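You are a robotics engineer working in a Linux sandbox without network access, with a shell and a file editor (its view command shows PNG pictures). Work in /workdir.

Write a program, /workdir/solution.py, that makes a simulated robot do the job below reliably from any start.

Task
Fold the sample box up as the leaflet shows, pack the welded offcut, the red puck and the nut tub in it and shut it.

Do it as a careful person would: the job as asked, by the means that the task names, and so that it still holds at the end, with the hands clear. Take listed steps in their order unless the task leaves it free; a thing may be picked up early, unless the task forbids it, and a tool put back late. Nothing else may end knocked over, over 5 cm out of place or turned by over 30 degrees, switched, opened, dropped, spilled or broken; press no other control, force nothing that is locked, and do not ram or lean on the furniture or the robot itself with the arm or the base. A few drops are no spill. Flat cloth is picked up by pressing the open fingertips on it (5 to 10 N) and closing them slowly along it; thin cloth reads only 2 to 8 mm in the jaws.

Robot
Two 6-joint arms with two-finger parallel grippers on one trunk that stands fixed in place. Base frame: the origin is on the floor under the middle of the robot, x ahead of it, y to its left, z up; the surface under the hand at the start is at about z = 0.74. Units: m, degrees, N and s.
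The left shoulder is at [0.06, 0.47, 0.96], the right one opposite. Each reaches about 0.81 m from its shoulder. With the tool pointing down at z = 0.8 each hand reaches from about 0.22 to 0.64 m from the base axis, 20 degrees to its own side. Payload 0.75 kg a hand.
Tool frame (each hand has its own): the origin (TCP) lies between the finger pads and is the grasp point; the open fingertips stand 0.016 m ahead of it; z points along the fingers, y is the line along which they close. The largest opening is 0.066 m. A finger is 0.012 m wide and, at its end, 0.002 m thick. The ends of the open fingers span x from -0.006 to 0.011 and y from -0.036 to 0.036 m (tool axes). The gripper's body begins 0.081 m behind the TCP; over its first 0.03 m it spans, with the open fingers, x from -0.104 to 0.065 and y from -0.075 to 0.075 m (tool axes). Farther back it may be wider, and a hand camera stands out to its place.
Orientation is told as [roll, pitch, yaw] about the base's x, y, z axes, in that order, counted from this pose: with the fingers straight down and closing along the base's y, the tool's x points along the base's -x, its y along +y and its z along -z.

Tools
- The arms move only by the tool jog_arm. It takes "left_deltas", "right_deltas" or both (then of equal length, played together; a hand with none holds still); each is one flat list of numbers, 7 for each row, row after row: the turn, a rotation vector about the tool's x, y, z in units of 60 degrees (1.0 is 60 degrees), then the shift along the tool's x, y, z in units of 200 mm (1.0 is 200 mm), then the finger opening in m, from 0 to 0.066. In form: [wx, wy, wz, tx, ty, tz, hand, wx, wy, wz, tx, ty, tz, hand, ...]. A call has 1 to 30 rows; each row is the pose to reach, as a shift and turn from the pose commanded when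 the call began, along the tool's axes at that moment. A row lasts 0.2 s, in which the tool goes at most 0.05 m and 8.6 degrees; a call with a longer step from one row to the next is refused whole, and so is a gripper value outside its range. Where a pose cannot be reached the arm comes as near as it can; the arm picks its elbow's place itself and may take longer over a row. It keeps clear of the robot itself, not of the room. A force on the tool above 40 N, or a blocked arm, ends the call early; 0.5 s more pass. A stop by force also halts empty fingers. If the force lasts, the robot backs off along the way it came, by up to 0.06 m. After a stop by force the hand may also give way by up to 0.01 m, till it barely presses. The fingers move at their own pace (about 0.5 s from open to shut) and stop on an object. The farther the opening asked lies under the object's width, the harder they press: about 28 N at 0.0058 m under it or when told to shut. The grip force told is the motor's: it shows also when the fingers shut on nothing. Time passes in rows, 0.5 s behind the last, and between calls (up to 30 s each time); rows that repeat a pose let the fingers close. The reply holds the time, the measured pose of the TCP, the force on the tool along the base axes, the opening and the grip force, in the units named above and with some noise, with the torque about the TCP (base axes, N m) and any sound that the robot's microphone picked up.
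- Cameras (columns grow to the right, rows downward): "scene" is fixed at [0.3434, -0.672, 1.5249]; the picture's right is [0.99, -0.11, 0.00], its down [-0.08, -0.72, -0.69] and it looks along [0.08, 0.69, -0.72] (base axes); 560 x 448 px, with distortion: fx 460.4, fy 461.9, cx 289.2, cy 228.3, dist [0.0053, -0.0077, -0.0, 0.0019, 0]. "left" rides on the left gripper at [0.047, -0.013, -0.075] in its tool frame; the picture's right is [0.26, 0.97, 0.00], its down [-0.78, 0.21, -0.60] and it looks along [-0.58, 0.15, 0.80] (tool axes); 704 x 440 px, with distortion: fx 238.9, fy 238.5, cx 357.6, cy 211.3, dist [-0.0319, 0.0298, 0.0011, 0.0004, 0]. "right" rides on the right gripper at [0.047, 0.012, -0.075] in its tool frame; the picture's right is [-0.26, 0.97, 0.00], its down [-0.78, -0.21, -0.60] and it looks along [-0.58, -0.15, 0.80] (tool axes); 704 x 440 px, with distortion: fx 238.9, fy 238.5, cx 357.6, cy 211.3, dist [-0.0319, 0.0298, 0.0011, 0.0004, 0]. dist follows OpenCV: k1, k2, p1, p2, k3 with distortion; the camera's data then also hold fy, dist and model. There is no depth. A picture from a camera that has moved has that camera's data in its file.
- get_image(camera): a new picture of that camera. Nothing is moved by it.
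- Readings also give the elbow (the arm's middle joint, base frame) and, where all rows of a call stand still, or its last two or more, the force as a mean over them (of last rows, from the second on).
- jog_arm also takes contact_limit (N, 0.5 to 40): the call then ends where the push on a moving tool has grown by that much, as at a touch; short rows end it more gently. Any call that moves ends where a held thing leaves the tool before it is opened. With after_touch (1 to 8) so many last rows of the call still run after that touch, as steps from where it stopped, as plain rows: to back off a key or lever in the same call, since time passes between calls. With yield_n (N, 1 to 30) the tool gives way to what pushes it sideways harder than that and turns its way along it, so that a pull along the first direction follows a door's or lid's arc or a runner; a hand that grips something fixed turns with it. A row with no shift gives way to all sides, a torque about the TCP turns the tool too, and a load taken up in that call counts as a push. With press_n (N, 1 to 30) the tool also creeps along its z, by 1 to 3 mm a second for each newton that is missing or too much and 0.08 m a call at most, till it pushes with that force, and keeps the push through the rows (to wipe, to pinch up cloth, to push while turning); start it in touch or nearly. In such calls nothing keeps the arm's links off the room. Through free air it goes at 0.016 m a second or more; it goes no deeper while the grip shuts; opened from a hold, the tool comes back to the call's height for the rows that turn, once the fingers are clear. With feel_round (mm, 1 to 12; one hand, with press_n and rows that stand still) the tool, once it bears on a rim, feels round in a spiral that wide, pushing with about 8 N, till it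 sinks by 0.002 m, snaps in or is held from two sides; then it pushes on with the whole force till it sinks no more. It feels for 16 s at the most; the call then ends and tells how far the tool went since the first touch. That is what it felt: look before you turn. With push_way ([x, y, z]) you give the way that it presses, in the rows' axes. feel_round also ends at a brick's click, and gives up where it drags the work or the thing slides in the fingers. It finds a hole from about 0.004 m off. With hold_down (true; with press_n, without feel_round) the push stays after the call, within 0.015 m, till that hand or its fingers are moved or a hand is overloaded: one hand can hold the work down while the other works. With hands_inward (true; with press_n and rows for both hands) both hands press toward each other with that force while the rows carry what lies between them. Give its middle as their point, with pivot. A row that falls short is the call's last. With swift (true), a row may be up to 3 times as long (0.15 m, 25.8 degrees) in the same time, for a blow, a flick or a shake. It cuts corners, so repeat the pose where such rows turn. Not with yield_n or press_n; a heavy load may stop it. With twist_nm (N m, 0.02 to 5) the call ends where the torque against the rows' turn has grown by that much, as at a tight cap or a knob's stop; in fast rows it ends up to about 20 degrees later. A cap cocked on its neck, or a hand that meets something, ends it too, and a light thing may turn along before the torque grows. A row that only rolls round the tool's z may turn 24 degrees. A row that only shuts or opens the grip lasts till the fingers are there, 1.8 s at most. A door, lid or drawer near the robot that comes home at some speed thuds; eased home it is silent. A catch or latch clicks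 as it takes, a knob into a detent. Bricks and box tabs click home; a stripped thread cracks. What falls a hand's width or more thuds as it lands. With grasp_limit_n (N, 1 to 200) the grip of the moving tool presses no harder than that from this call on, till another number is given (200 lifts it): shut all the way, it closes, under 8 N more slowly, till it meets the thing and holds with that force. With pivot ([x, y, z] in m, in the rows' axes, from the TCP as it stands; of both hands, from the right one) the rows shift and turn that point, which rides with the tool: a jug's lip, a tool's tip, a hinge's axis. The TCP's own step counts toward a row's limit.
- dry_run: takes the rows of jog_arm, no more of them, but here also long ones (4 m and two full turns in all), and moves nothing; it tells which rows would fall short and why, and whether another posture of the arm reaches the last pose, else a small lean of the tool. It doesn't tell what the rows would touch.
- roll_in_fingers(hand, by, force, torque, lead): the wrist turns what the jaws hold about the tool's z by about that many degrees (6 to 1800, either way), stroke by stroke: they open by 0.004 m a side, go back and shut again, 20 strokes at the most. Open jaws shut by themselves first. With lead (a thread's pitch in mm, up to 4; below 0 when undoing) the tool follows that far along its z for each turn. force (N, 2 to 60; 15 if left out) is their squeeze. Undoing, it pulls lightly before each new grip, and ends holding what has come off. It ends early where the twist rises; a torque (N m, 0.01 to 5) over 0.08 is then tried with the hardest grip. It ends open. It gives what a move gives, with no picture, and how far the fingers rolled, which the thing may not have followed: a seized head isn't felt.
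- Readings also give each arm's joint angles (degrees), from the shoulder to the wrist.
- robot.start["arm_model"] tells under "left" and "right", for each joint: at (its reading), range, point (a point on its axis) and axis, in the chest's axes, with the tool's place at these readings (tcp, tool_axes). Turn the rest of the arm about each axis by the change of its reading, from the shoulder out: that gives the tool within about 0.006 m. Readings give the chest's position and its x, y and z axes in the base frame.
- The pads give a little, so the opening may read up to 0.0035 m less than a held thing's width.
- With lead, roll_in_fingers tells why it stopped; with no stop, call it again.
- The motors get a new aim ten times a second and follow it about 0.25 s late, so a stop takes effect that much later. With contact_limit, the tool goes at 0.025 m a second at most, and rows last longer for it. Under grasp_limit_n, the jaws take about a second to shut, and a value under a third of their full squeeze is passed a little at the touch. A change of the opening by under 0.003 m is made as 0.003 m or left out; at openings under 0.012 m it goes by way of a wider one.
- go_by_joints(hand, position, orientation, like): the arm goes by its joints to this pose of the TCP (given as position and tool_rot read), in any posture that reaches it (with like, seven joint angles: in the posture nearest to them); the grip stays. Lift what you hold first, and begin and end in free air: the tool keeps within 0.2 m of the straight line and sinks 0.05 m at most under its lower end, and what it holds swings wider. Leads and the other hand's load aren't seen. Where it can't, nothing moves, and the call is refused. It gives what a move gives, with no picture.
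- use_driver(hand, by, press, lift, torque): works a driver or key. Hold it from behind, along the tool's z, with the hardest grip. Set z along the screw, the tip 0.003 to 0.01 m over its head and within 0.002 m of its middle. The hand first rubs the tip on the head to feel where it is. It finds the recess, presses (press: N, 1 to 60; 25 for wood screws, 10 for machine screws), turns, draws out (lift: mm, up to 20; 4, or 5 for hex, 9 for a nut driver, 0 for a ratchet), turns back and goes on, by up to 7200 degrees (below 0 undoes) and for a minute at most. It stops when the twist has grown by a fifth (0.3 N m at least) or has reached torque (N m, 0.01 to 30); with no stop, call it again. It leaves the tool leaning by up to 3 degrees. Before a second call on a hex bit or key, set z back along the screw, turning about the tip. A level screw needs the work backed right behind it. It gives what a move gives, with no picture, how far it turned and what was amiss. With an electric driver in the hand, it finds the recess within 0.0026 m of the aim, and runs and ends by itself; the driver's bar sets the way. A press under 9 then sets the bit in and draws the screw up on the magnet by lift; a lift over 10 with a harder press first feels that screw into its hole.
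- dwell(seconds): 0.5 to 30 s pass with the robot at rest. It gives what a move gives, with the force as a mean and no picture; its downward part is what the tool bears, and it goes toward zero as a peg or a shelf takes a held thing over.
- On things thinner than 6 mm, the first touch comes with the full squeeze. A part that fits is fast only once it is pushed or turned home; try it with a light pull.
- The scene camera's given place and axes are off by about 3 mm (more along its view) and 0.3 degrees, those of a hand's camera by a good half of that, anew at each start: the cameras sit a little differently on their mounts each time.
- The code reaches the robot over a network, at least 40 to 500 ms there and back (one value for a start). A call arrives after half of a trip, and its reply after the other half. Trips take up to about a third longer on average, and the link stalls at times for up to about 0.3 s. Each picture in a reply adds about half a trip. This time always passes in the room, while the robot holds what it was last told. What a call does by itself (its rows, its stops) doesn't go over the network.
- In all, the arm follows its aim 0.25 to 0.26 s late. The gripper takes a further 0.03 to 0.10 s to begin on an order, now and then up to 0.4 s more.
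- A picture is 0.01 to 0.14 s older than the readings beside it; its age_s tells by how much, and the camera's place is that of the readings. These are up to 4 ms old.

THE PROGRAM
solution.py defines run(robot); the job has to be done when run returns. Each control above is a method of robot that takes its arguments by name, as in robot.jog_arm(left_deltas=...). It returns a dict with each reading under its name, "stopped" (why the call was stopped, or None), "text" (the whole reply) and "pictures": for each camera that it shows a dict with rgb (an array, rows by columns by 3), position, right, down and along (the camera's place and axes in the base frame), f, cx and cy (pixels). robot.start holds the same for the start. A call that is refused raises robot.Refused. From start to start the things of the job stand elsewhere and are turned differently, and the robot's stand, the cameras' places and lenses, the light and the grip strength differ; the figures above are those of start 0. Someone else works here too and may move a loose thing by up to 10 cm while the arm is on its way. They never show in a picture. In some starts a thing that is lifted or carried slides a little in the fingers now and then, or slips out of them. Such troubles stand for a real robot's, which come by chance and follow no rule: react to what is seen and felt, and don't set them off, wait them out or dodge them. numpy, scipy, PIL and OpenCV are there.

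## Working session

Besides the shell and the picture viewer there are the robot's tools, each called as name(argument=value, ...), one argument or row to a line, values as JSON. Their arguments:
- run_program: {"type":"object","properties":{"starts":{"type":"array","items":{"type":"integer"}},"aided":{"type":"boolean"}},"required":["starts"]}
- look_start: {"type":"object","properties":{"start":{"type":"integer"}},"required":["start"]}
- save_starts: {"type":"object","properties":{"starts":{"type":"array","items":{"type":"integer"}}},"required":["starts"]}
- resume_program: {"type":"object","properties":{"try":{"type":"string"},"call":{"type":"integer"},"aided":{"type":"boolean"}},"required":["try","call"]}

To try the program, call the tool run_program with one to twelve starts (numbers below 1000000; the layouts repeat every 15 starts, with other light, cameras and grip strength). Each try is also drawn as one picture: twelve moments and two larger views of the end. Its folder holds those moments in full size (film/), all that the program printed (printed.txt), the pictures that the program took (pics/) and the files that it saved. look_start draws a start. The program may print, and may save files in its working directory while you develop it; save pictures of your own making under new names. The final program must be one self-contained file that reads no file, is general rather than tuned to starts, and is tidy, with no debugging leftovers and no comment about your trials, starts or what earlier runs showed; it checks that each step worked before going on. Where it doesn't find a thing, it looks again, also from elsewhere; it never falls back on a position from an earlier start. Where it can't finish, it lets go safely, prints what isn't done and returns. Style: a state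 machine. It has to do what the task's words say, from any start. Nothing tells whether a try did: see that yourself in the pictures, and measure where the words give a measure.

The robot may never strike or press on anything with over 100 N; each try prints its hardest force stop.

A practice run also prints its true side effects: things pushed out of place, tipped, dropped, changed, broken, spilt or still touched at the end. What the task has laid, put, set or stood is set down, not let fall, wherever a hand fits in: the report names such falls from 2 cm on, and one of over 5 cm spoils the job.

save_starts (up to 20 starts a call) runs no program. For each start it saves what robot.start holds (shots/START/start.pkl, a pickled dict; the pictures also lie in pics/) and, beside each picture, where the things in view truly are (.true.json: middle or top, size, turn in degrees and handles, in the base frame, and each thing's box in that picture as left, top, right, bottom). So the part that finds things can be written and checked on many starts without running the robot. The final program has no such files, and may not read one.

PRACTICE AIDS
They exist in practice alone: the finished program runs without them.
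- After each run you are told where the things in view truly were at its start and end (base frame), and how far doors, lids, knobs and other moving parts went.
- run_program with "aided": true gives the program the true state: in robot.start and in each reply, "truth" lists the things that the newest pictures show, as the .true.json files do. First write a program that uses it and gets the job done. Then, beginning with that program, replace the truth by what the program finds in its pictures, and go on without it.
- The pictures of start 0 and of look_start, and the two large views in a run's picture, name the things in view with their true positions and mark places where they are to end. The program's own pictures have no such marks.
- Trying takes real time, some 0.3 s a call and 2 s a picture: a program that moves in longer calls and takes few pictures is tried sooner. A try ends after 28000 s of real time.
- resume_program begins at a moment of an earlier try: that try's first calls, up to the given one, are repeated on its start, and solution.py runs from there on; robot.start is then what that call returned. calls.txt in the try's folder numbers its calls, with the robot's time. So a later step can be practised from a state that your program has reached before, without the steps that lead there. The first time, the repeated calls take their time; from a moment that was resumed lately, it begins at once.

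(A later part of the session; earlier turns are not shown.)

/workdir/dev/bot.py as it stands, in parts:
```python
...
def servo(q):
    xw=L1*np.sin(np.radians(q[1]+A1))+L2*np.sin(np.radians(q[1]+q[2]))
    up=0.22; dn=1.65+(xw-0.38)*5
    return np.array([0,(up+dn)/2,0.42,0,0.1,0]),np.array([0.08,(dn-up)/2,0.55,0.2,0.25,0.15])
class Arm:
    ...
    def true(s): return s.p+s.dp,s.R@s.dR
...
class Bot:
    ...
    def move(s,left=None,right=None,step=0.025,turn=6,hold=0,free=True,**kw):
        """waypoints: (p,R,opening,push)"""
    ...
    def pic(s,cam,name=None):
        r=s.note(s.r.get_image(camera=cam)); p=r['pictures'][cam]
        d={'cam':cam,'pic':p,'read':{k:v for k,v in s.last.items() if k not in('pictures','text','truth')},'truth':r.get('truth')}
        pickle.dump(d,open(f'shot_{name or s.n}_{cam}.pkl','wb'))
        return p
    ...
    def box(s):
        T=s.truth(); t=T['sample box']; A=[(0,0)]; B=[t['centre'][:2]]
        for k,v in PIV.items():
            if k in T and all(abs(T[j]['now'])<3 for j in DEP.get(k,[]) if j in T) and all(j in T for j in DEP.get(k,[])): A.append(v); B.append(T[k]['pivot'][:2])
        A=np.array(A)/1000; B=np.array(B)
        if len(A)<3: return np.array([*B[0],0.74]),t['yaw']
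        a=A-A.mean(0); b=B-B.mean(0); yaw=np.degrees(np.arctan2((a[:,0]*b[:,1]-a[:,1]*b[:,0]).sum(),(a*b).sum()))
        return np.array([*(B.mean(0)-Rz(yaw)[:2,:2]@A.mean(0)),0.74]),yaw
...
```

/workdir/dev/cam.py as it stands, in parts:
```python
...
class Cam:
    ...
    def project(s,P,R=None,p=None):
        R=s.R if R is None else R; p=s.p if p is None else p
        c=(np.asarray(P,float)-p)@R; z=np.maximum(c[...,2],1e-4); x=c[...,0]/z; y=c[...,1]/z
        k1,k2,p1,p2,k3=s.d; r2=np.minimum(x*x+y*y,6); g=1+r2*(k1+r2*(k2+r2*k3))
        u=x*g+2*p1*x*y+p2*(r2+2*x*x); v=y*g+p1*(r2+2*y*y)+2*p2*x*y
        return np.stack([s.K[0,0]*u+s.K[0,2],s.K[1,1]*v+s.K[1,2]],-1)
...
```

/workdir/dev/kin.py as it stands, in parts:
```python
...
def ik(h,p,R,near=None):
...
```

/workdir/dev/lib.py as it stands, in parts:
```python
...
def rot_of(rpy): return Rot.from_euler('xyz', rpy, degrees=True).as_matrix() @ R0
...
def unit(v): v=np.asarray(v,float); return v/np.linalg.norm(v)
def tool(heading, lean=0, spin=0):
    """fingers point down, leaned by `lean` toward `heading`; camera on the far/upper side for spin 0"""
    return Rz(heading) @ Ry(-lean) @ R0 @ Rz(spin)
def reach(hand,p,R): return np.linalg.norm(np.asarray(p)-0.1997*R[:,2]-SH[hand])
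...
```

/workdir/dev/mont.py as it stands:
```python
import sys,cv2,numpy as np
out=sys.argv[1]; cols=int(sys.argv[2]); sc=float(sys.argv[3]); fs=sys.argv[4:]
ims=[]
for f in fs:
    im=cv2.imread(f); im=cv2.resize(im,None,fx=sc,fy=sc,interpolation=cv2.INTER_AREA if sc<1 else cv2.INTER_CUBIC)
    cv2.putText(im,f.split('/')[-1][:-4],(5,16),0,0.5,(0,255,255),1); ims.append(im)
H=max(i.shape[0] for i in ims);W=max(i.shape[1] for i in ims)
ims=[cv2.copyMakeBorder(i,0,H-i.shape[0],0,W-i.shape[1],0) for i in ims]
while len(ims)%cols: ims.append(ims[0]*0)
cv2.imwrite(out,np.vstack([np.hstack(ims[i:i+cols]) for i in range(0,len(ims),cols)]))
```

run_program(
  starts=[0,15],
  aided=true,
)

```text
start 0: the program ran to its end; ended at 34 s after 29 calls; force stops 1, the hardest at 40 N; side effects: labbox is still touched; picture: runs/011_start0/film.png
truly, at the start (base frame, m): sample box middle [0.497, 0.087, 0.741], turned 167.0 degrees; welded offcut middle [0.389, -0.325, 0.751], turned -49.0 degrees; sample box inside top [0.497, 0.086, 0.743], turned 167.0 degrees; red puck middle [0.405, -0.226, 0.75], turned 108.0 degrees; nut tub middle [0.389, 0.312, 0.753], turned -104.0 degrees; sample box right lid wing middle [0.374, -0.041, 0.741], turned to 0.0 degrees (shut 90.0, open 0.0); sample box lid flap middle [0.45, -0.126, 0.741], turned to 0.0 degrees (shut 90.0, open 0.0); sample box right side middle [0.397, 0.11, 0.741], turned to 0.0 degrees (shut 90.0, open 0.0); sample box right back ear middle [0.381, 0.035, 0.741], turned to 0.0 degrees (shut 90.0, open 0.0); sample box lid middle [0.465, -0.059, 0.741], turned to -0.0 degrees (shut 90.0, open 0.0); sample box right front ear middle [0.415, 0.186, 0.741], turned to -0.0 degrees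 (shut 90.0, open 0.0); sample box back wall middle [0.481, 0.012, 0.741], turned to -0.0 degrees (shut 90.0, open 0.0); sample box left lid wing middle [0.555, -0.082, 0.741], turned to 0.0 degrees (shut 90.0, open 0.0); sample box front wall middle [0.514, 0.163, 0.741], turned to -0.0 degrees (shut 90.0, open 0.0); sample box wall top middle [0.519, 0.185, 0.741], turned to -0.0 degrees (shut 90.0, open 0.0); sample box inner wall middle [0.524, 0.206, 0.741], turned to 0.0 degrees (shut 90.0, open 0.0)
truly, at the end (base frame, m): sample box middle [0.501, 0.086, 0.742], turned 167.0 degrees; welded offcut middle [0.389, -0.325, 0.751], turned -49.0 degrees; sample box inside top [0.501, 0.084, 0.743], turned 167.0 degrees; red puck middle [0.405, -0.226, 0.75], turned 108.0 degrees; nut tub middle [0.389, 0.312, 0.753], turned -104.0 degrees; sample box back wall middle [0.483, 0.01, 0.742], turned to 0.0 degrees (shut 90.0, open 0.0); sample box right side middle [0.401, 0.109, 0.742], turned to 0.0 degrees (shut 90.0, open 0.0); sample box left side middle [0.601, 0.062, 0.742], turned to 0.0 degrees (shut 90.0, open 0.0); sample box left back ear middle [0.583, -0.013, 0.742], turned to 0.0 degrees (shut 90.0, open 0.0); sample box right back ear middle [0.384, 0.034, 0.742], turned to 0.0 degrees (shut 90.0, open 0.0); sample box right front ear middle [0.42, 0.185, 0.742], turned to -0.0 degrees (shut 90.0, open 0.0); sample box front wall middle [0.519, 0.161, 0.741], turned to -0.0 degrees (shut 90.0, open 0.0); sample box lid middle [0.467, -0.061, 0.742], turned to -0.0 degrees (shut 90.0, open 0.0); sample box left lid wing middle [0.557, -0.084, 0.742], turned to 0.0 degrees (shut 90.0, open 0.0); sample box wall top middle [0.524, 0.183, 0.741], turned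 to 0.0 degrees (shut 90.0, open 0.0); sample box left front ear middle [0.619, 0.138, 0.742], turned to 0.0 degrees (shut 90.0, open 0.0)
truly, parts that move: sample box right lid wing turns from 90 (shut) to 0 (open) degrees: 0 at the start, 0 to 0 on the way, 0 at the end; sample box lid flap turns from 90 (shut) to 0 (open) degrees: 0 at the start, 0 to 0 on the way, 0 at the end; sample box right side turns from 90 (shut) to 0 (open) degrees: 0 at the start, 0 to 0.4 on the way, 0 at the end; sample box right back ear turns from 90 (shut) to 0 (open) degrees: 0 at the start, 0 to 0 on the way, 0 at the end; sample box lid turns from 90 (shut) to 0 (open) degrees: -0 at the start, -0 to -0 on the way, -0 at the end; sample box right front ear turns from 90 (shut) to 0 (open) degrees: -0 at the start, -0 to -0 on the way, -0 at the end; sample box back wall turns from 90 (shut) to 0 (open) degrees: -0 at the start, -0 to -0 on the way, 0 at the end; sample box left lid wing turns from 90 (shut) to 0 (open) degrees: 0 at the start, 0 to 0 on the way, 0 at the end

start 15: the program ran to its end; ended at 22 s after 16 calls; force stops 0; side effects: labbox is still touched; picture: runs/011_start15/film.png
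truly, at the start (base frame, m): sample box middle [0.497, 0.088, 0.741], turned 167.0 degrees; welded offcut middle [0.389, -0.325, 0.751], turned -49.0 degrees; sample box inside top [0.497, 0.086, 0.743], turned 167.0 degrees; red puck middle [0.405, -0.226, 0.75], turned 108.0 degrees; nut tub middle [0.389, 0.312, 0.753], turned -104.0 degrees; sample box right side middle [0.397, 0.11, 0.741], turned to 0.0 degrees (shut 90.0, open 0.0); sample box right back ear middle [0.381, 0.035, 0.741], turned to 0.0 degrees (shut 90.0, open 0.0); sample box right front ear middle [0.415, 0.186, 0.741], turned to -0.0 degrees (shut 90.0, open 0.0); sample box right lid wing middle [0.374, -0.041, 0.741], turned to 0.0 degrees (shut 90.0, open 0.0); sample box back wall middle [0.481, 0.012, 0.741], turned to -0.0 degrees (shut 90.0, open 0.0); sample box front wall middle [0.514, 0.164, 0.741], turned to -0.0 degrees (shut 90.0, open 0.0); sample box wall top middle [0.519, 0.185, 0.741], turned to -0.0 degrees (shut 90.0, open 0.0); sample box inner wall middle [0.524, 0.206, 0.741], turned to 0.0 degrees (shut 90.0, open 0.0); sample box lid middle [0.465, -0.059, 0.741], turned to -0.0 degrees (shut 90.0, open 0.0); sample box lid flap middle [0.45, -0.125, 0.741], turned to 0.0 degrees (shut 90.0, open 0.0); sample box left side middle [0.598, 0.065, 0.741], turned to 0.0 degrees (shut 90.0, open 0.0)
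truly, at the end (base frame, m): sample box middle [0.495, 0.085, 0.741], turned 167.0 degrees; welded offcut middle [0.389, -0.325, 0.751], turned -49.0 degrees; sample box inside top [0.495, 0.083, 0.743], turned 167.0 degrees; red puck middle [0.405, -0.226, 0.75], turned 108.0 degrees; nut tub middle [0.389, 0.312, 0.753], turned -104.0 degrees; sample box back wall middle [0.478, 0.009, 0.742], turned to 0.0 degrees (shut 90.0, open 0.0); sample box right side middle [0.395, 0.108, 0.741], turned to 0.0 degrees (shut 90.0, open 0.0); sample box left side middle [0.595, 0.063, 0.742], turned to 0.0 degrees (shut 90.0, open 0.0); sample box left back ear middle [0.578, -0.012, 0.742], turned to 0.0 degrees (shut 90.0, open 0.0); sample box right front ear middle [0.412, 0.184, 0.742], turned to 0.1 degrees (shut 90.0, open 0.0); sample box right back ear middle [0.378, 0.032, 0.742], turned to 0.1 degrees (shut 90.0, open 0.0); sample box front wall middle [0.512, 0.161, 0.742], turned to -0.0 degrees (shut 90.0, open 0.0); sample box lid middle [0.462, -0.062, 0.742], turned to -0.0 degrees (shut 90.0, open 0.0); sample box left front ear middle [0.612, 0.139, 0.742], turned to -0.0 degrees (shut 90.0, open 0.0); sample box left lid wing middle [0.552, -0.084, 0.742], turned to 0.0 degrees (shut 90.0, open 0.0); sample box wall top middle [0.517, 0.182, 0.742], turned to -0.0 degrees (shut 90.0, open 0.0)
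truly, parts that move: sample box right side turns from 90 (shut) to 0 (open) degrees: 0 at the start, 0 to 0 on the way, 0 at the end; sample box right back ear turns from 90 (shut) to 0 (open) degrees: 0 at the start, 0 to 0.1 on the way, 0.1 at the end; sample box right front ear turns from 90 (shut) to 0 (open) degrees: -0 at the start, -0 to 0.1 on the way, 0.1 at the end; sample box right lid wing turns from 90 (shut) to 0 (open) degrees: 0 at the start, 0 to 0 on the way, 0 at the end; sample box back wall turns from 90 (shut) to 0 (open) degrees: -0 at the start, -0 to -0 on the way, 0 at the end; sample box front wall turns from 90 (shut) to 0 (open) degrees: -0 at the start, -0 to -0 on the way, -0 at the end; sample box wall top turns from 90 (shut) to 0 (open) degrees: -0 at the start, -0 to -0 on the way, -0 at the end; sample box inner wall turns from 90 (shut) to 0 (open) degrees: 0 at the start, 0 to 0 on the way, -0 at the end
```

```bash
cd /workdir; for d in runs/011*; do echo $d; grep -v '^ *$' $d/printed.txt | cut -c1-170; done
```

```text
runs/011_start0
   calib right 112 0.12 [-4.5  5.2 -2.4] [ 0.3  0.9 -3.6]
[4]  right err=[-0.7  0.2  2.8] F=[15. 15. 23.] o=0.0
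     {} [([0.497, 0.087, 0.741], 167.0, 0)]
   calib left 105 0.09 [-2.3 -1.3 -0.6] [ 0.4 -0.6 -3.2]
[7]  left err=[2.  0.9 0.8] F=[-8.  8.  3.] o=0.0659
8 down tip [-123.2    0.6    2.9] F [-16.  10.  12.]     {} [([0.497, 0.087, 0.741], 167.0, 0)]
   !! 9 stopped in row 3 (left hand): the force on the tool passed its limit at 40 N (the readings are from after the stop); the commanded pose is now the measured one {'
9 push tip [-120.4   -2.1    2.3] F [ 2. -2.  2.]     {} [([0.498, 0.086, 0.741], 167.0, 0)]
11 5 tip [-78.5  19.8  18.1] F [ 6. -3. -7.]     {} [([0.501, 0.086, 0.742], 167.0, 0)]
12 9 tip [-76.5  19.6  23.4] F [10. -7. -7.]     {} [([0.501, 0.086, 0.742], 167.0, 0)]
13 13 tip [-78.6  20.8  23.7] F [ 3. -2. -7.]     {} [([0.501, 0.086, 0.742], 167.0, 0)]
14 17 tip [-79.   21.   25.1] F [ 4. -2. -8.]     {} [([0.501, 0.086, 0.742], 167.0, 0)]
15 21 tip [-79.8  21.   27.1] F [-0. -1. -8.]     {} [([0.501, 0.086, 0.742], 167.0, 0)]
16 25 tip [-80.   20.8  28. ] F [ 8. -4. -7.]     {} [([0.501, 0.086, 0.742], 167.0, 0)]
17 29 tip [-81.4  20.5  30.4] F [-4.  2. -5.]     {} [([0.501, 0.086, 0.742], 167.0, 0)]
18 33 tip [-81.9  19.4  30.6] F [-2.  1. -2.]     {} [([0.501, 0.086, 0.742], 167.0, 0)]
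19 37 tip [-82.2  19.4  34. ] F [-12.   7.   2.]     {} [([0.501, 0.086, 0.742], 167.0, 0)]
20 41 tip [-84.6  18.6  29.2] F [-8.  4.  4.]     {} [([0.501, 0.086, 0.742], 167.0, 0)]
21 45 tip [-85.5  18.3  28.3] F [-14.   8.   1.]     {} [([0.501, 0.086, 0.742], 167.0, 0)]
22 49 tip [-86.   17.7  29. ] F [-13.   8.   3.]     {} [([0.501, 0.086, 0.742], 167.0, 0)]
23 53 tip [-86.1  16.8  29.8] F [-13.   7.   2.]     {} [([0.501, 0.086, 0.742], 167.0, 0)]
24 57 tip [-85.8  15.8  30.8] F [-13.   8.   2.]     {} [([0.501, 0.086, 0.742], 167.0, 0)]
27 off tip [-107.8   -1.4   56.9] F [ 15. -10.  -7.]     {} [([0.501, 0.086, 0.742], 167.0, 0)]
28 wait tip [-108.3   -1.2   57.6] F [11. -7. -4.]     {} [([0.501, 0.086, 0.742], 167.0, 0)]
runs/011_start15
   calib right 112 0.14 [-4.7  3.8 -2.8] [ 0.1  0.9 -3.7]
[4]  right err=[ 0.5 -0.7  2.3] F=[ 8.  8. 22.] o=0.0
     {} [([0.496, 0.086, 0.741], 167.0, 0)]
   calib left 107 0.11 [-2.7 -3.  -0.5] [ 0.1 -0.7 -3.2]
[7]  left err=[0.4 0.8 1.5] F=[-9.  8.  3.] o=0.0659
8 down tip [-123.7   -0.3    3.1] F [-14.   9.   9.]     {} [([0.496, 0.086, 0.741], 167.0, 0)]
9 push tip [-96.5   7.3   3.3] F [-14.   4.   8.]     {} [([0.496, 0.086, 0.741], 167.0, 0)]
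11 45 tip [-90.4  22.3  16.6] F [-13.   8.   3.]     {} [([0.496, 0.085, 0.741], 167.0, 0)]
14 off tip [-112.1    1.1   45.6] F [15. -9. -7.]     {} [([0.495, 0.085, 0.741], 167.0, 0)]
15 wait tip [-112.8    1.2   46.4] F [11. -8. -5.]     {} [([0.495, 0.085, 0.741], 167.0, 0)]
```

```bash
cd /workdir; python3 - <<'EOF'
import sys,pickle; sys.path.insert(0,'dev')
from cam import *; from lib import *
rows=[]
for h in ('left','right'):
  ims=[]
  for i in range(15):
    d=pickle.load(open(f'shots/{i}/start.pkl','rb')); cam=Cam(d['pictures'][h]); tR=rot_of(d[h+'_tool_rot'])
    Rt=tR.T@cam.R; pt=tR.T@(cam.p-d[h+'_position'])
    if i==0: R00=Rt
    if i<8: print(h,i,(pt*1e3).round(1),np.degrees(rv(Rt@R00.T)).round(2),cam.rgb.shape,cam.K[0,0],cam.K[0,2],cam.K[1,2],cam.d)
    if i in(0,1,2,3,4,5,6,7):
      col=[]
      for y in (-0.033,0.033):
        X,Z=np.meshgrid(np.arange(-.006,.014,.0001),np.arange(.004,.024,.0001))
        uv=cam.project(np.stack([X,0*X+y,Z],-1),Rt,np.array([0.047,-0.0125 if h=='left' else 0.0125,-0.075])).astype(np.float32)
        im=cv2.remap(cam.rgb,uv[...,0],uv[...,1],cv2.INTER_CUBIC)[...,::-1]; im=(255*(im/255.)**0.5).astype(np.uint8).copy()
        cv2.line(im,(60,0),(60,200),(0,255,255),1); cv2.line(im,(0,120),(200,120),(0,255,255),1); col.append(im[:200,:200])
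      ims.append(np.vstack(col))
  rows.append(np.hstack(ims)); print(R00)
cv2.imwrite('v/m.png',np.vstack(rows))
EOF
```

```text
left 0 [ 45.8 -13.6 -75.1] [0. 0. 0.] (440, 704, 3) 238.9 357.6 211.3 [-0.0319  0.0298  0.0011  0.0004  0.    ]
left 1 [ 48.5 -12.7 -75.1] [-0.02 -0.    0.03] (440, 704, 3) 238.9 357.6 211.3 [-0.0319  0.0298  0.0011  0.0004  0.    ]
left 2 [ 48.6 -12.1 -75.1] [0.02 0.09 0.06] (440, 704, 3) 238.9 357.6 211.3 [-0.0319  0.0298  0.0011  0.0004  0.    ]
left 3 [ 45.8 -12.2 -75.1] [0.03 0.09 0.05] (440, 704, 3) 238.9 357.6 211.3 [-0.0319  0.0298  0.0011  0.0004  0.    ]
left 4 [ 47.  -11.1 -74.9] [-0.05 -0.03  0.05] (440, 704, 3) 238.9 357.6 211.3 [-0.0319  0.0298  0.0011  0.0004  0.    ]
left 5 [ 45.5 -12.2 -75.4] [0.01 0.03 0.03] (440, 704, 3) 238.9 357.6 211.3 [-0.0319  0.0298  0.0011  0.0004  0.    ]
left 6 [ 48.5 -11.8 -75.1] [ 0.03 -0.01  0.1 ] (440, 704, 3) 238.9 357.6 211.3 [-0.0319  0.0298  0.0011  0.0004  0.    ]
left 7 [ 46.6 -10.8 -75.2] [-0.03  0.03  0.17] (440, 704, 3) 238.9 357.6 211.3 [-0.0319  0.0298  0.0011  0.0004  0.    ]
[[ 0.2574 -0.7752 -0.5769]
 [ 0.9663  0.2064  0.1537]
 [-0.0001 -0.597   0.8022]]
right 0 [ 47.8  11.8 -74.5] [0. 0. 0.] (440, 704, 3) 238.9 357.6 211.3 [-0.0319  0.0298  0.0011  0.0004  0.    ]
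right 1 [ 47.6  13.3 -74.9] [-0.01  0.11  0.02] (440, 704, 3) 238.9 357.6 211.3 [-0.0319  0.0298  0.0011  0.0004  0.    ]
right 2 [ 47.3  12.9 -74.7] [0.07 0.13 0.06] (440, 704, 3) 238.9 357.6 211.3 [-0.0319  0.0298  0.0011  0.0004  0.    ]
right 3 [ 46.7  11.9 -74.7] [ 0.07  0.08 -0.01] (440, 704, 3) 238.9 357.6 211.3 [-0.0319  0.0298  0.0011  0.0004  0.    ]
right 4 [ 46.5  12.4 -74.8] [ 0.01  0.01 -0.04] (440, 704, 3) 238.9 357.6 211.3 [-0.0319  0.0298  0.0011  0.0004  0.    ]
right 5 [ 47.   11.9 -74.4] [0.09 0.02 0.07] (440, 704, 3) 238.9 357.6 211.3 [-0.0319  0.0298  0.0011  0.0004  0.    ]
right 6 [ 47.3  13.  -74.9] [-0.04  0.    0.01] (440, 704, 3) 238.9 357.6 211.3 [-0.0319  0.0298  0.0011  0.0004  0.    ]
right 7 [ 46.4  12.6 -74.3] [-0.06  0.02  0.11] (440, 704, 3) 238.9 357.6 211.3 [-0.0319  0.0298  0.0011  0.0004  0.    ]
[[-0.2554 -0.7753 -0.5777]
 [ 0.9668 -0.2052 -0.152 ]
 [-0.0007 -0.5973  0.802 ]]
```

View /workdir/v/m.png

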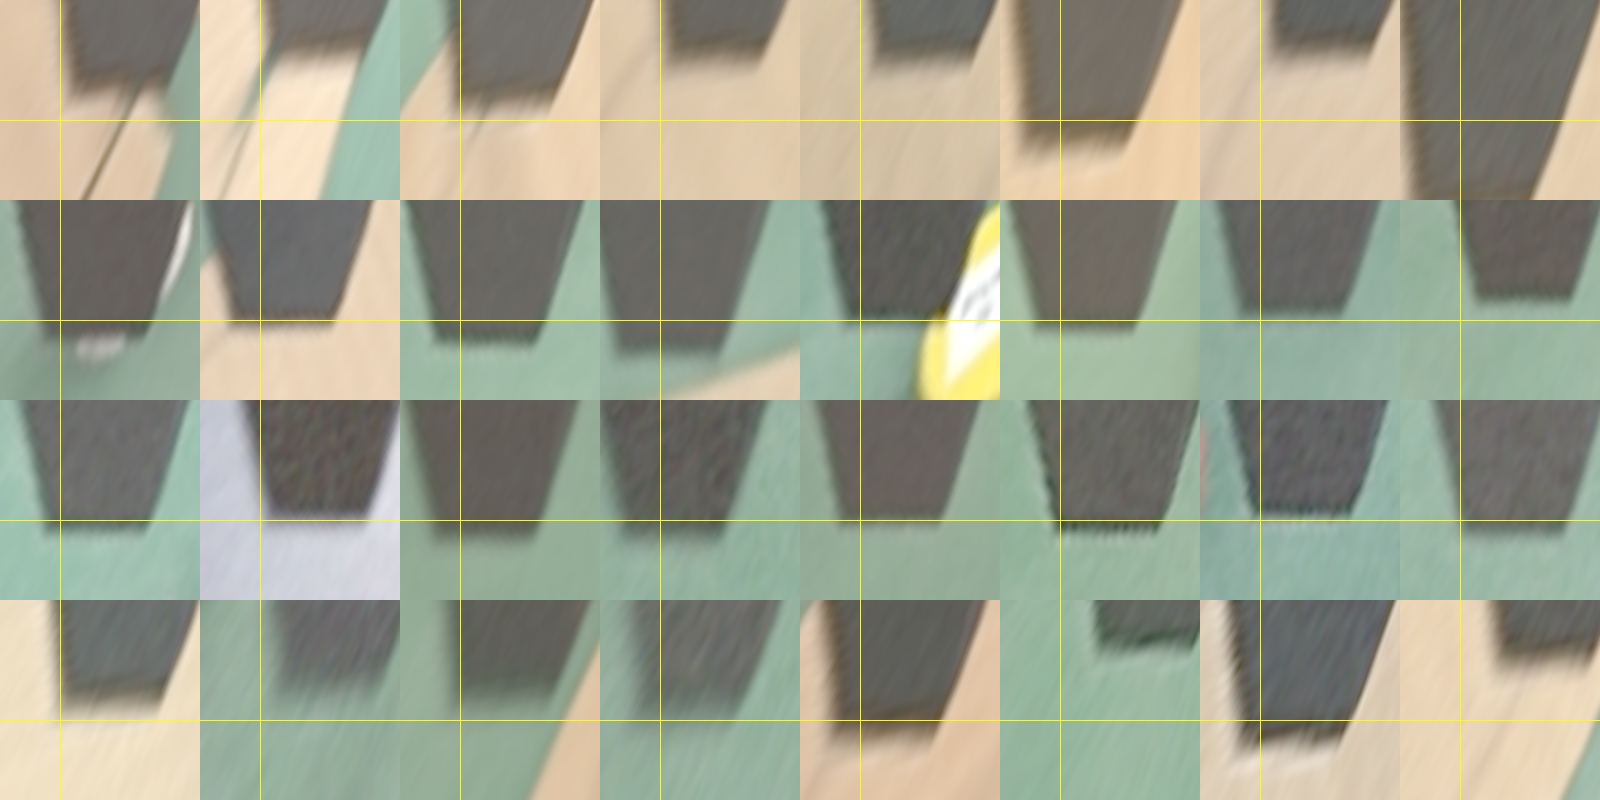

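```bash
cd /workdir
python3 - <<'EOF'
import json,numpy as np,collections
from scipy.optimize import least_squares
data=[]
for i in range(15):
    T={}
    for c in ['scene','left','right']:
        for t in json.load(open(f'/workdir/shots/{i}/pics/000_{c}.true.json'))['things']: T[t['name']]=t
    data.append(T)
names=sorted({n.replace('left ','').replace('right ','') for T in data for n in T if 'moves' in T[n]})
def res(x):
    P=x[:45].reshape(15,3); G=x[45:].reshape(len(names),4); r=[]
    for T,p in zip(data,P):
        R=np.array([[np.cos(p[2]),-np.sin(p[2])],[np.sin(p[2]),np.cos(p[2])]])
        r+=list(np.array(T['sample box']['centre'][:2])*1e3-p[:2])+[(np.radians(T['sample box']['yaw'])-p[2])*57]
        for n,t in T.items():
            if 'moves' in t:
                g=G[names.index(n.replace('left ','').replace('right ',''))]; m=-1 if 'left' in n else 1 if 'right' in n else 0
                r+=list(np.array(t['centre'][:2])*1e3-p[:2]-R@(g[:2]*[m,1]))+list(np.array(t['pivot'][:2])*1e3-p[:2]-R@(g[2:]*[m,1]))
    return r
x0=np.r_[np.array([[*(np.array(T['sample box']['centre'][:2])*1e3),np.radians(T['sample box']['yaw'])] for T in data]).ravel(),np.zeros(4*len(names))]
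r=least_squares(res,x0); print(np.std(r.fun))
for n,g in zip(names,r.x[45:].reshape(-1,4)): print(n,g.round(2))
P=r.x[:45].reshape(15,3); P[:,2]=np.degrees(P[:,2]); np.save('/workdir/dev/true_start_pose.npy',P); print(P[[0,13]])
EOF
```

```text
0.2693791297175213
sample box back ear [102.08  76.78 103.14  55.59]
sample box back wall [-537.67   77.49  626.14   58.92]
sample box front ear [102.39 -78.59 103.19 -55.85]
sample box front wall [-6125.81   -78.01 -2984.35   -59.27]
sample box inner wall [1871.76 -121.43 7038.98 -103.14]
sample box lid [-2536.7    150.04 -1026.37    95.85]
sample box lid flap [ 196.91  218.18 4764.32  203.89]
sample box lid wing [ 92.76 152.55  79.48 150.14]
sample box side [102.72  -0.24  84.08  -0.24]
sample box wall top [-7415.11   -99.92  4754.13   -96.33]
[[497.439311    87.28722991 167.42658499]
 [417.8146166   -4.83957493 -11.39674387]]
```

```bash
cd /workdir; cat > solution.py <<'EOF'
import sys; sys.path.insert(0,'/workdir/dev')
from bot import *
def run(robot):
    b=Bot(robot); c,yaw=b.box(); Rb=Rz(yaw); print(c,yaw)
    W=lambda x,y,z: c+Rb@np.array([x,y,z])/1000
    k=0
    park={'left':(np.array([0.3,0.4,1.0]),tool(-20)),'right':(np.array([0.3,-0.4,1.0]),tool(20))}
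    for h,o,sg in (('left','right',-1),('right','left',1)):
        b.move(**{o:park[o]})
        for (x,y,z,hd,ln) in [(0.42,0.0,0.90,50,-5),(0.47,-0.08,0.86,40,-10),(0.44,-0.10,0.86,90,-10),(0.44,-0.12,0.84,0,-20),(0.36,-0.05,0.84,0,-20),(0.40,-0.14,0.82,60,-25),(0.38,-0.15,0.83,-30,-20),(0.36,-0.04,0.83,120,-15),(0.46,-0.12,0.83,10,-20),(0.46,-0.18,0.88,60,-25)]:
            p=np.array([x,y*sg,z]); R=tool(hd*sg,ln)
            while reach(h,p,R)>0.585: p=p+unit(SH[h]-p)*[1,1,0]*0.01
            try: b.move(**{h:(p,R)},hold=1,step=0.04,turn=7)
            except RuntimeError as e: print(e); continue
            b.pic(h,f'v{k}'); k+=1
        for op in (0.04,0.02):
            b.move(**{h:(None,None,op)},hold=2); b.pic(h,f'o{k}'); k+=1
        b.move(**{h:(*park[h],0.066)})
    b.pic('scene','v99'); print(' '*3000)
EOF
```

```text
(no output)
```

run_program(
  starts=[13],
  aided=true,
)

```text
start 13: the program ran to its end; ended at 73 s after 53 calls; force stops 0; side effects: none; picture: runs/012_start13/film.png
truly, at the start (base frame, m): sample box middle [0.418, -0.005, 0.741], turned -11.0 degrees; welded offcut middle [0.452, -0.307, 0.751], turned 140.0 degrees; sample box inside top [0.418, -0.003, 0.743], turned -11.0 degrees; red puck middle [0.405, -0.23, 0.75], turned -86.0 degrees; nut tub middle [0.454, 0.294, 0.753], turned -41.0 degrees; sample box left back ear middle [0.333, 0.091, 0.741], turned to 0.0 degrees (shut 90.0, open 0.0); sample box left lid wing middle [0.357, 0.163, 0.741], turned to 0.0 degrees (shut 90.0, open 0.0); sample box left side middle [0.317, 0.015, 0.741], turned to 0.0 degrees (shut 90.0, open 0.0); sample box back wall middle [0.433, 0.071, 0.741], turned to -0.0 degrees (shut 90.0, open 0.0);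 sample box inner wall middle [0.394, -0.124, 0.741], turned to 0.0 degrees (shut 90.0, open 0.0); sample box lid middle [0.447, 0.142, 0.741], turned to -0.0 degrees (shut 90.0, open 0.0); sample box wall top middle [0.398, -0.103, 0.741], turned to -0.0 degrees (shut 90.0, open 0.0); sample box front wall middle [0.402, -0.081, 0.741], turned to -0.0 degrees (shut 90.0, open 0.0); sample box lid flap middle [0.461, 0.209, 0.741], turned to 0.0 degrees (shut 90.0, open 0.0); sample box left front ear middle [0.302, -0.062, 0.741], turned to 0.0 degrees (shut 90.0, open 0.0); sample box right front ear middle [0.503, -0.102, 0.741], turned to -0.0 degrees (shut 90.0, open 0.0)
truly, at the end (base frame, m): sample box middle [0.418, -0.005, 0.741], turned -11.0 degrees; welded offcut middle [0.452, -0.307, 0.751], turned 140.0 degrees; sample box inside top [0.418, -0.003, 0.743], turned -11.0 degrees; red puck middle [0.405, -0.23, 0.75], turned -86.0 degrees; nut tub middle [0.454, 0.294, 0.753], turned -41.0 degrees; sample box left lid wing middle [0.357, 0.163, 0.741], turned to 0.0 degrees (shut 90.0, open 0.0); sample box lid flap middle [0.461, 0.209, 0.741], turned to 0.0 degrees (shut 90.0, open 0.0); scrap tray middle [0.395, -0.67, 0.754], turned -90.0 degrees; sample box inner wall middle [0.394, -0.124, 0.741], turned to 0.0 degrees (shut 90.0, open 0.0); sample box lid middle [0.447, 0.142, 0.741], turned to -0.0 degrees (shut 90.0, open 0.0); sample box wall top middle [0.398, -0.103, 0.741], turned to -0.0 degrees (shut 90.0, open 0.0); sample box left back ear middle [0.333, 0.091, 0.741], turned to 0.0 degrees (shut 90.0, open 0.0); sample box front wall middle [0.402, -0.081, 0.741], turned to -0.0 degrees (shut 90.0, open 0.0); sample box left front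 ear middle [0.302, -0.062, 0.741], turned to 0.0 degrees (shut 90.0, open 0.0); sample box back wall middle [0.433, 0.071, 0.741], turned to -0.0 degrees (shut 90.0, open 0.0); sample box right front ear middle [0.503, -0.102, 0.741], turned to -0.0 degrees (shut 90.0, open 0.0)
truly, parts that move: sample box left back ear turns from 90 (shut) to 0 (open) degrees: 0 at the start, 0 to 0 on the way, 0 at the end; sample box left lid wing turns from 90 (shut) to 0 (open) degrees: 0 at the start, 0 to 0 on the way, 0 at the end; sample box left side turns from 90 (shut) to 0 (open) degrees: 0 at the start, 0 to 0 on the way, 0 at the end; sample box back wall turns from 90 (shut) to 0 (open) degrees: -0 at the start, -0 to -0 on the way, -0 at the end; sample box inner wall turns from 90 (shut) to 0 (open) degrees: 0 at the start, 0 to 0 on the way, 0 at the end; sample box lid turns from 90 (shut) to 0 (open) degrees: -0 at the start, -0 to -0 on the way, -0 at the end; sample box wall top turns from 90 (shut) to 0 (open) degrees: -0 at the start, -0 to -0 on the way, -0 at the end; sample box front wall turns from 90 (shut) to 0 (open) degrees: -0 at the start, -0 to -0 on the way, -0 at the end
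```

```bash
cd /workdir; ls; ls dev runs
```

```text
dev
pics
runs
shots
solution.py
start0
v
dev:
__pycache__
bot.py
cam.py
flat.py
kin.py
lib.py
mont.py
t1.py
t2.py
t3.py
true_start_pose.npy

runs:
002_start0
003_start0
004_start13
004_start3
005_start13
006_start13
007_start13
008_start0
009_start0
010_start0
010_start15
010_start30
011_start0
011_start15
012_start13
```

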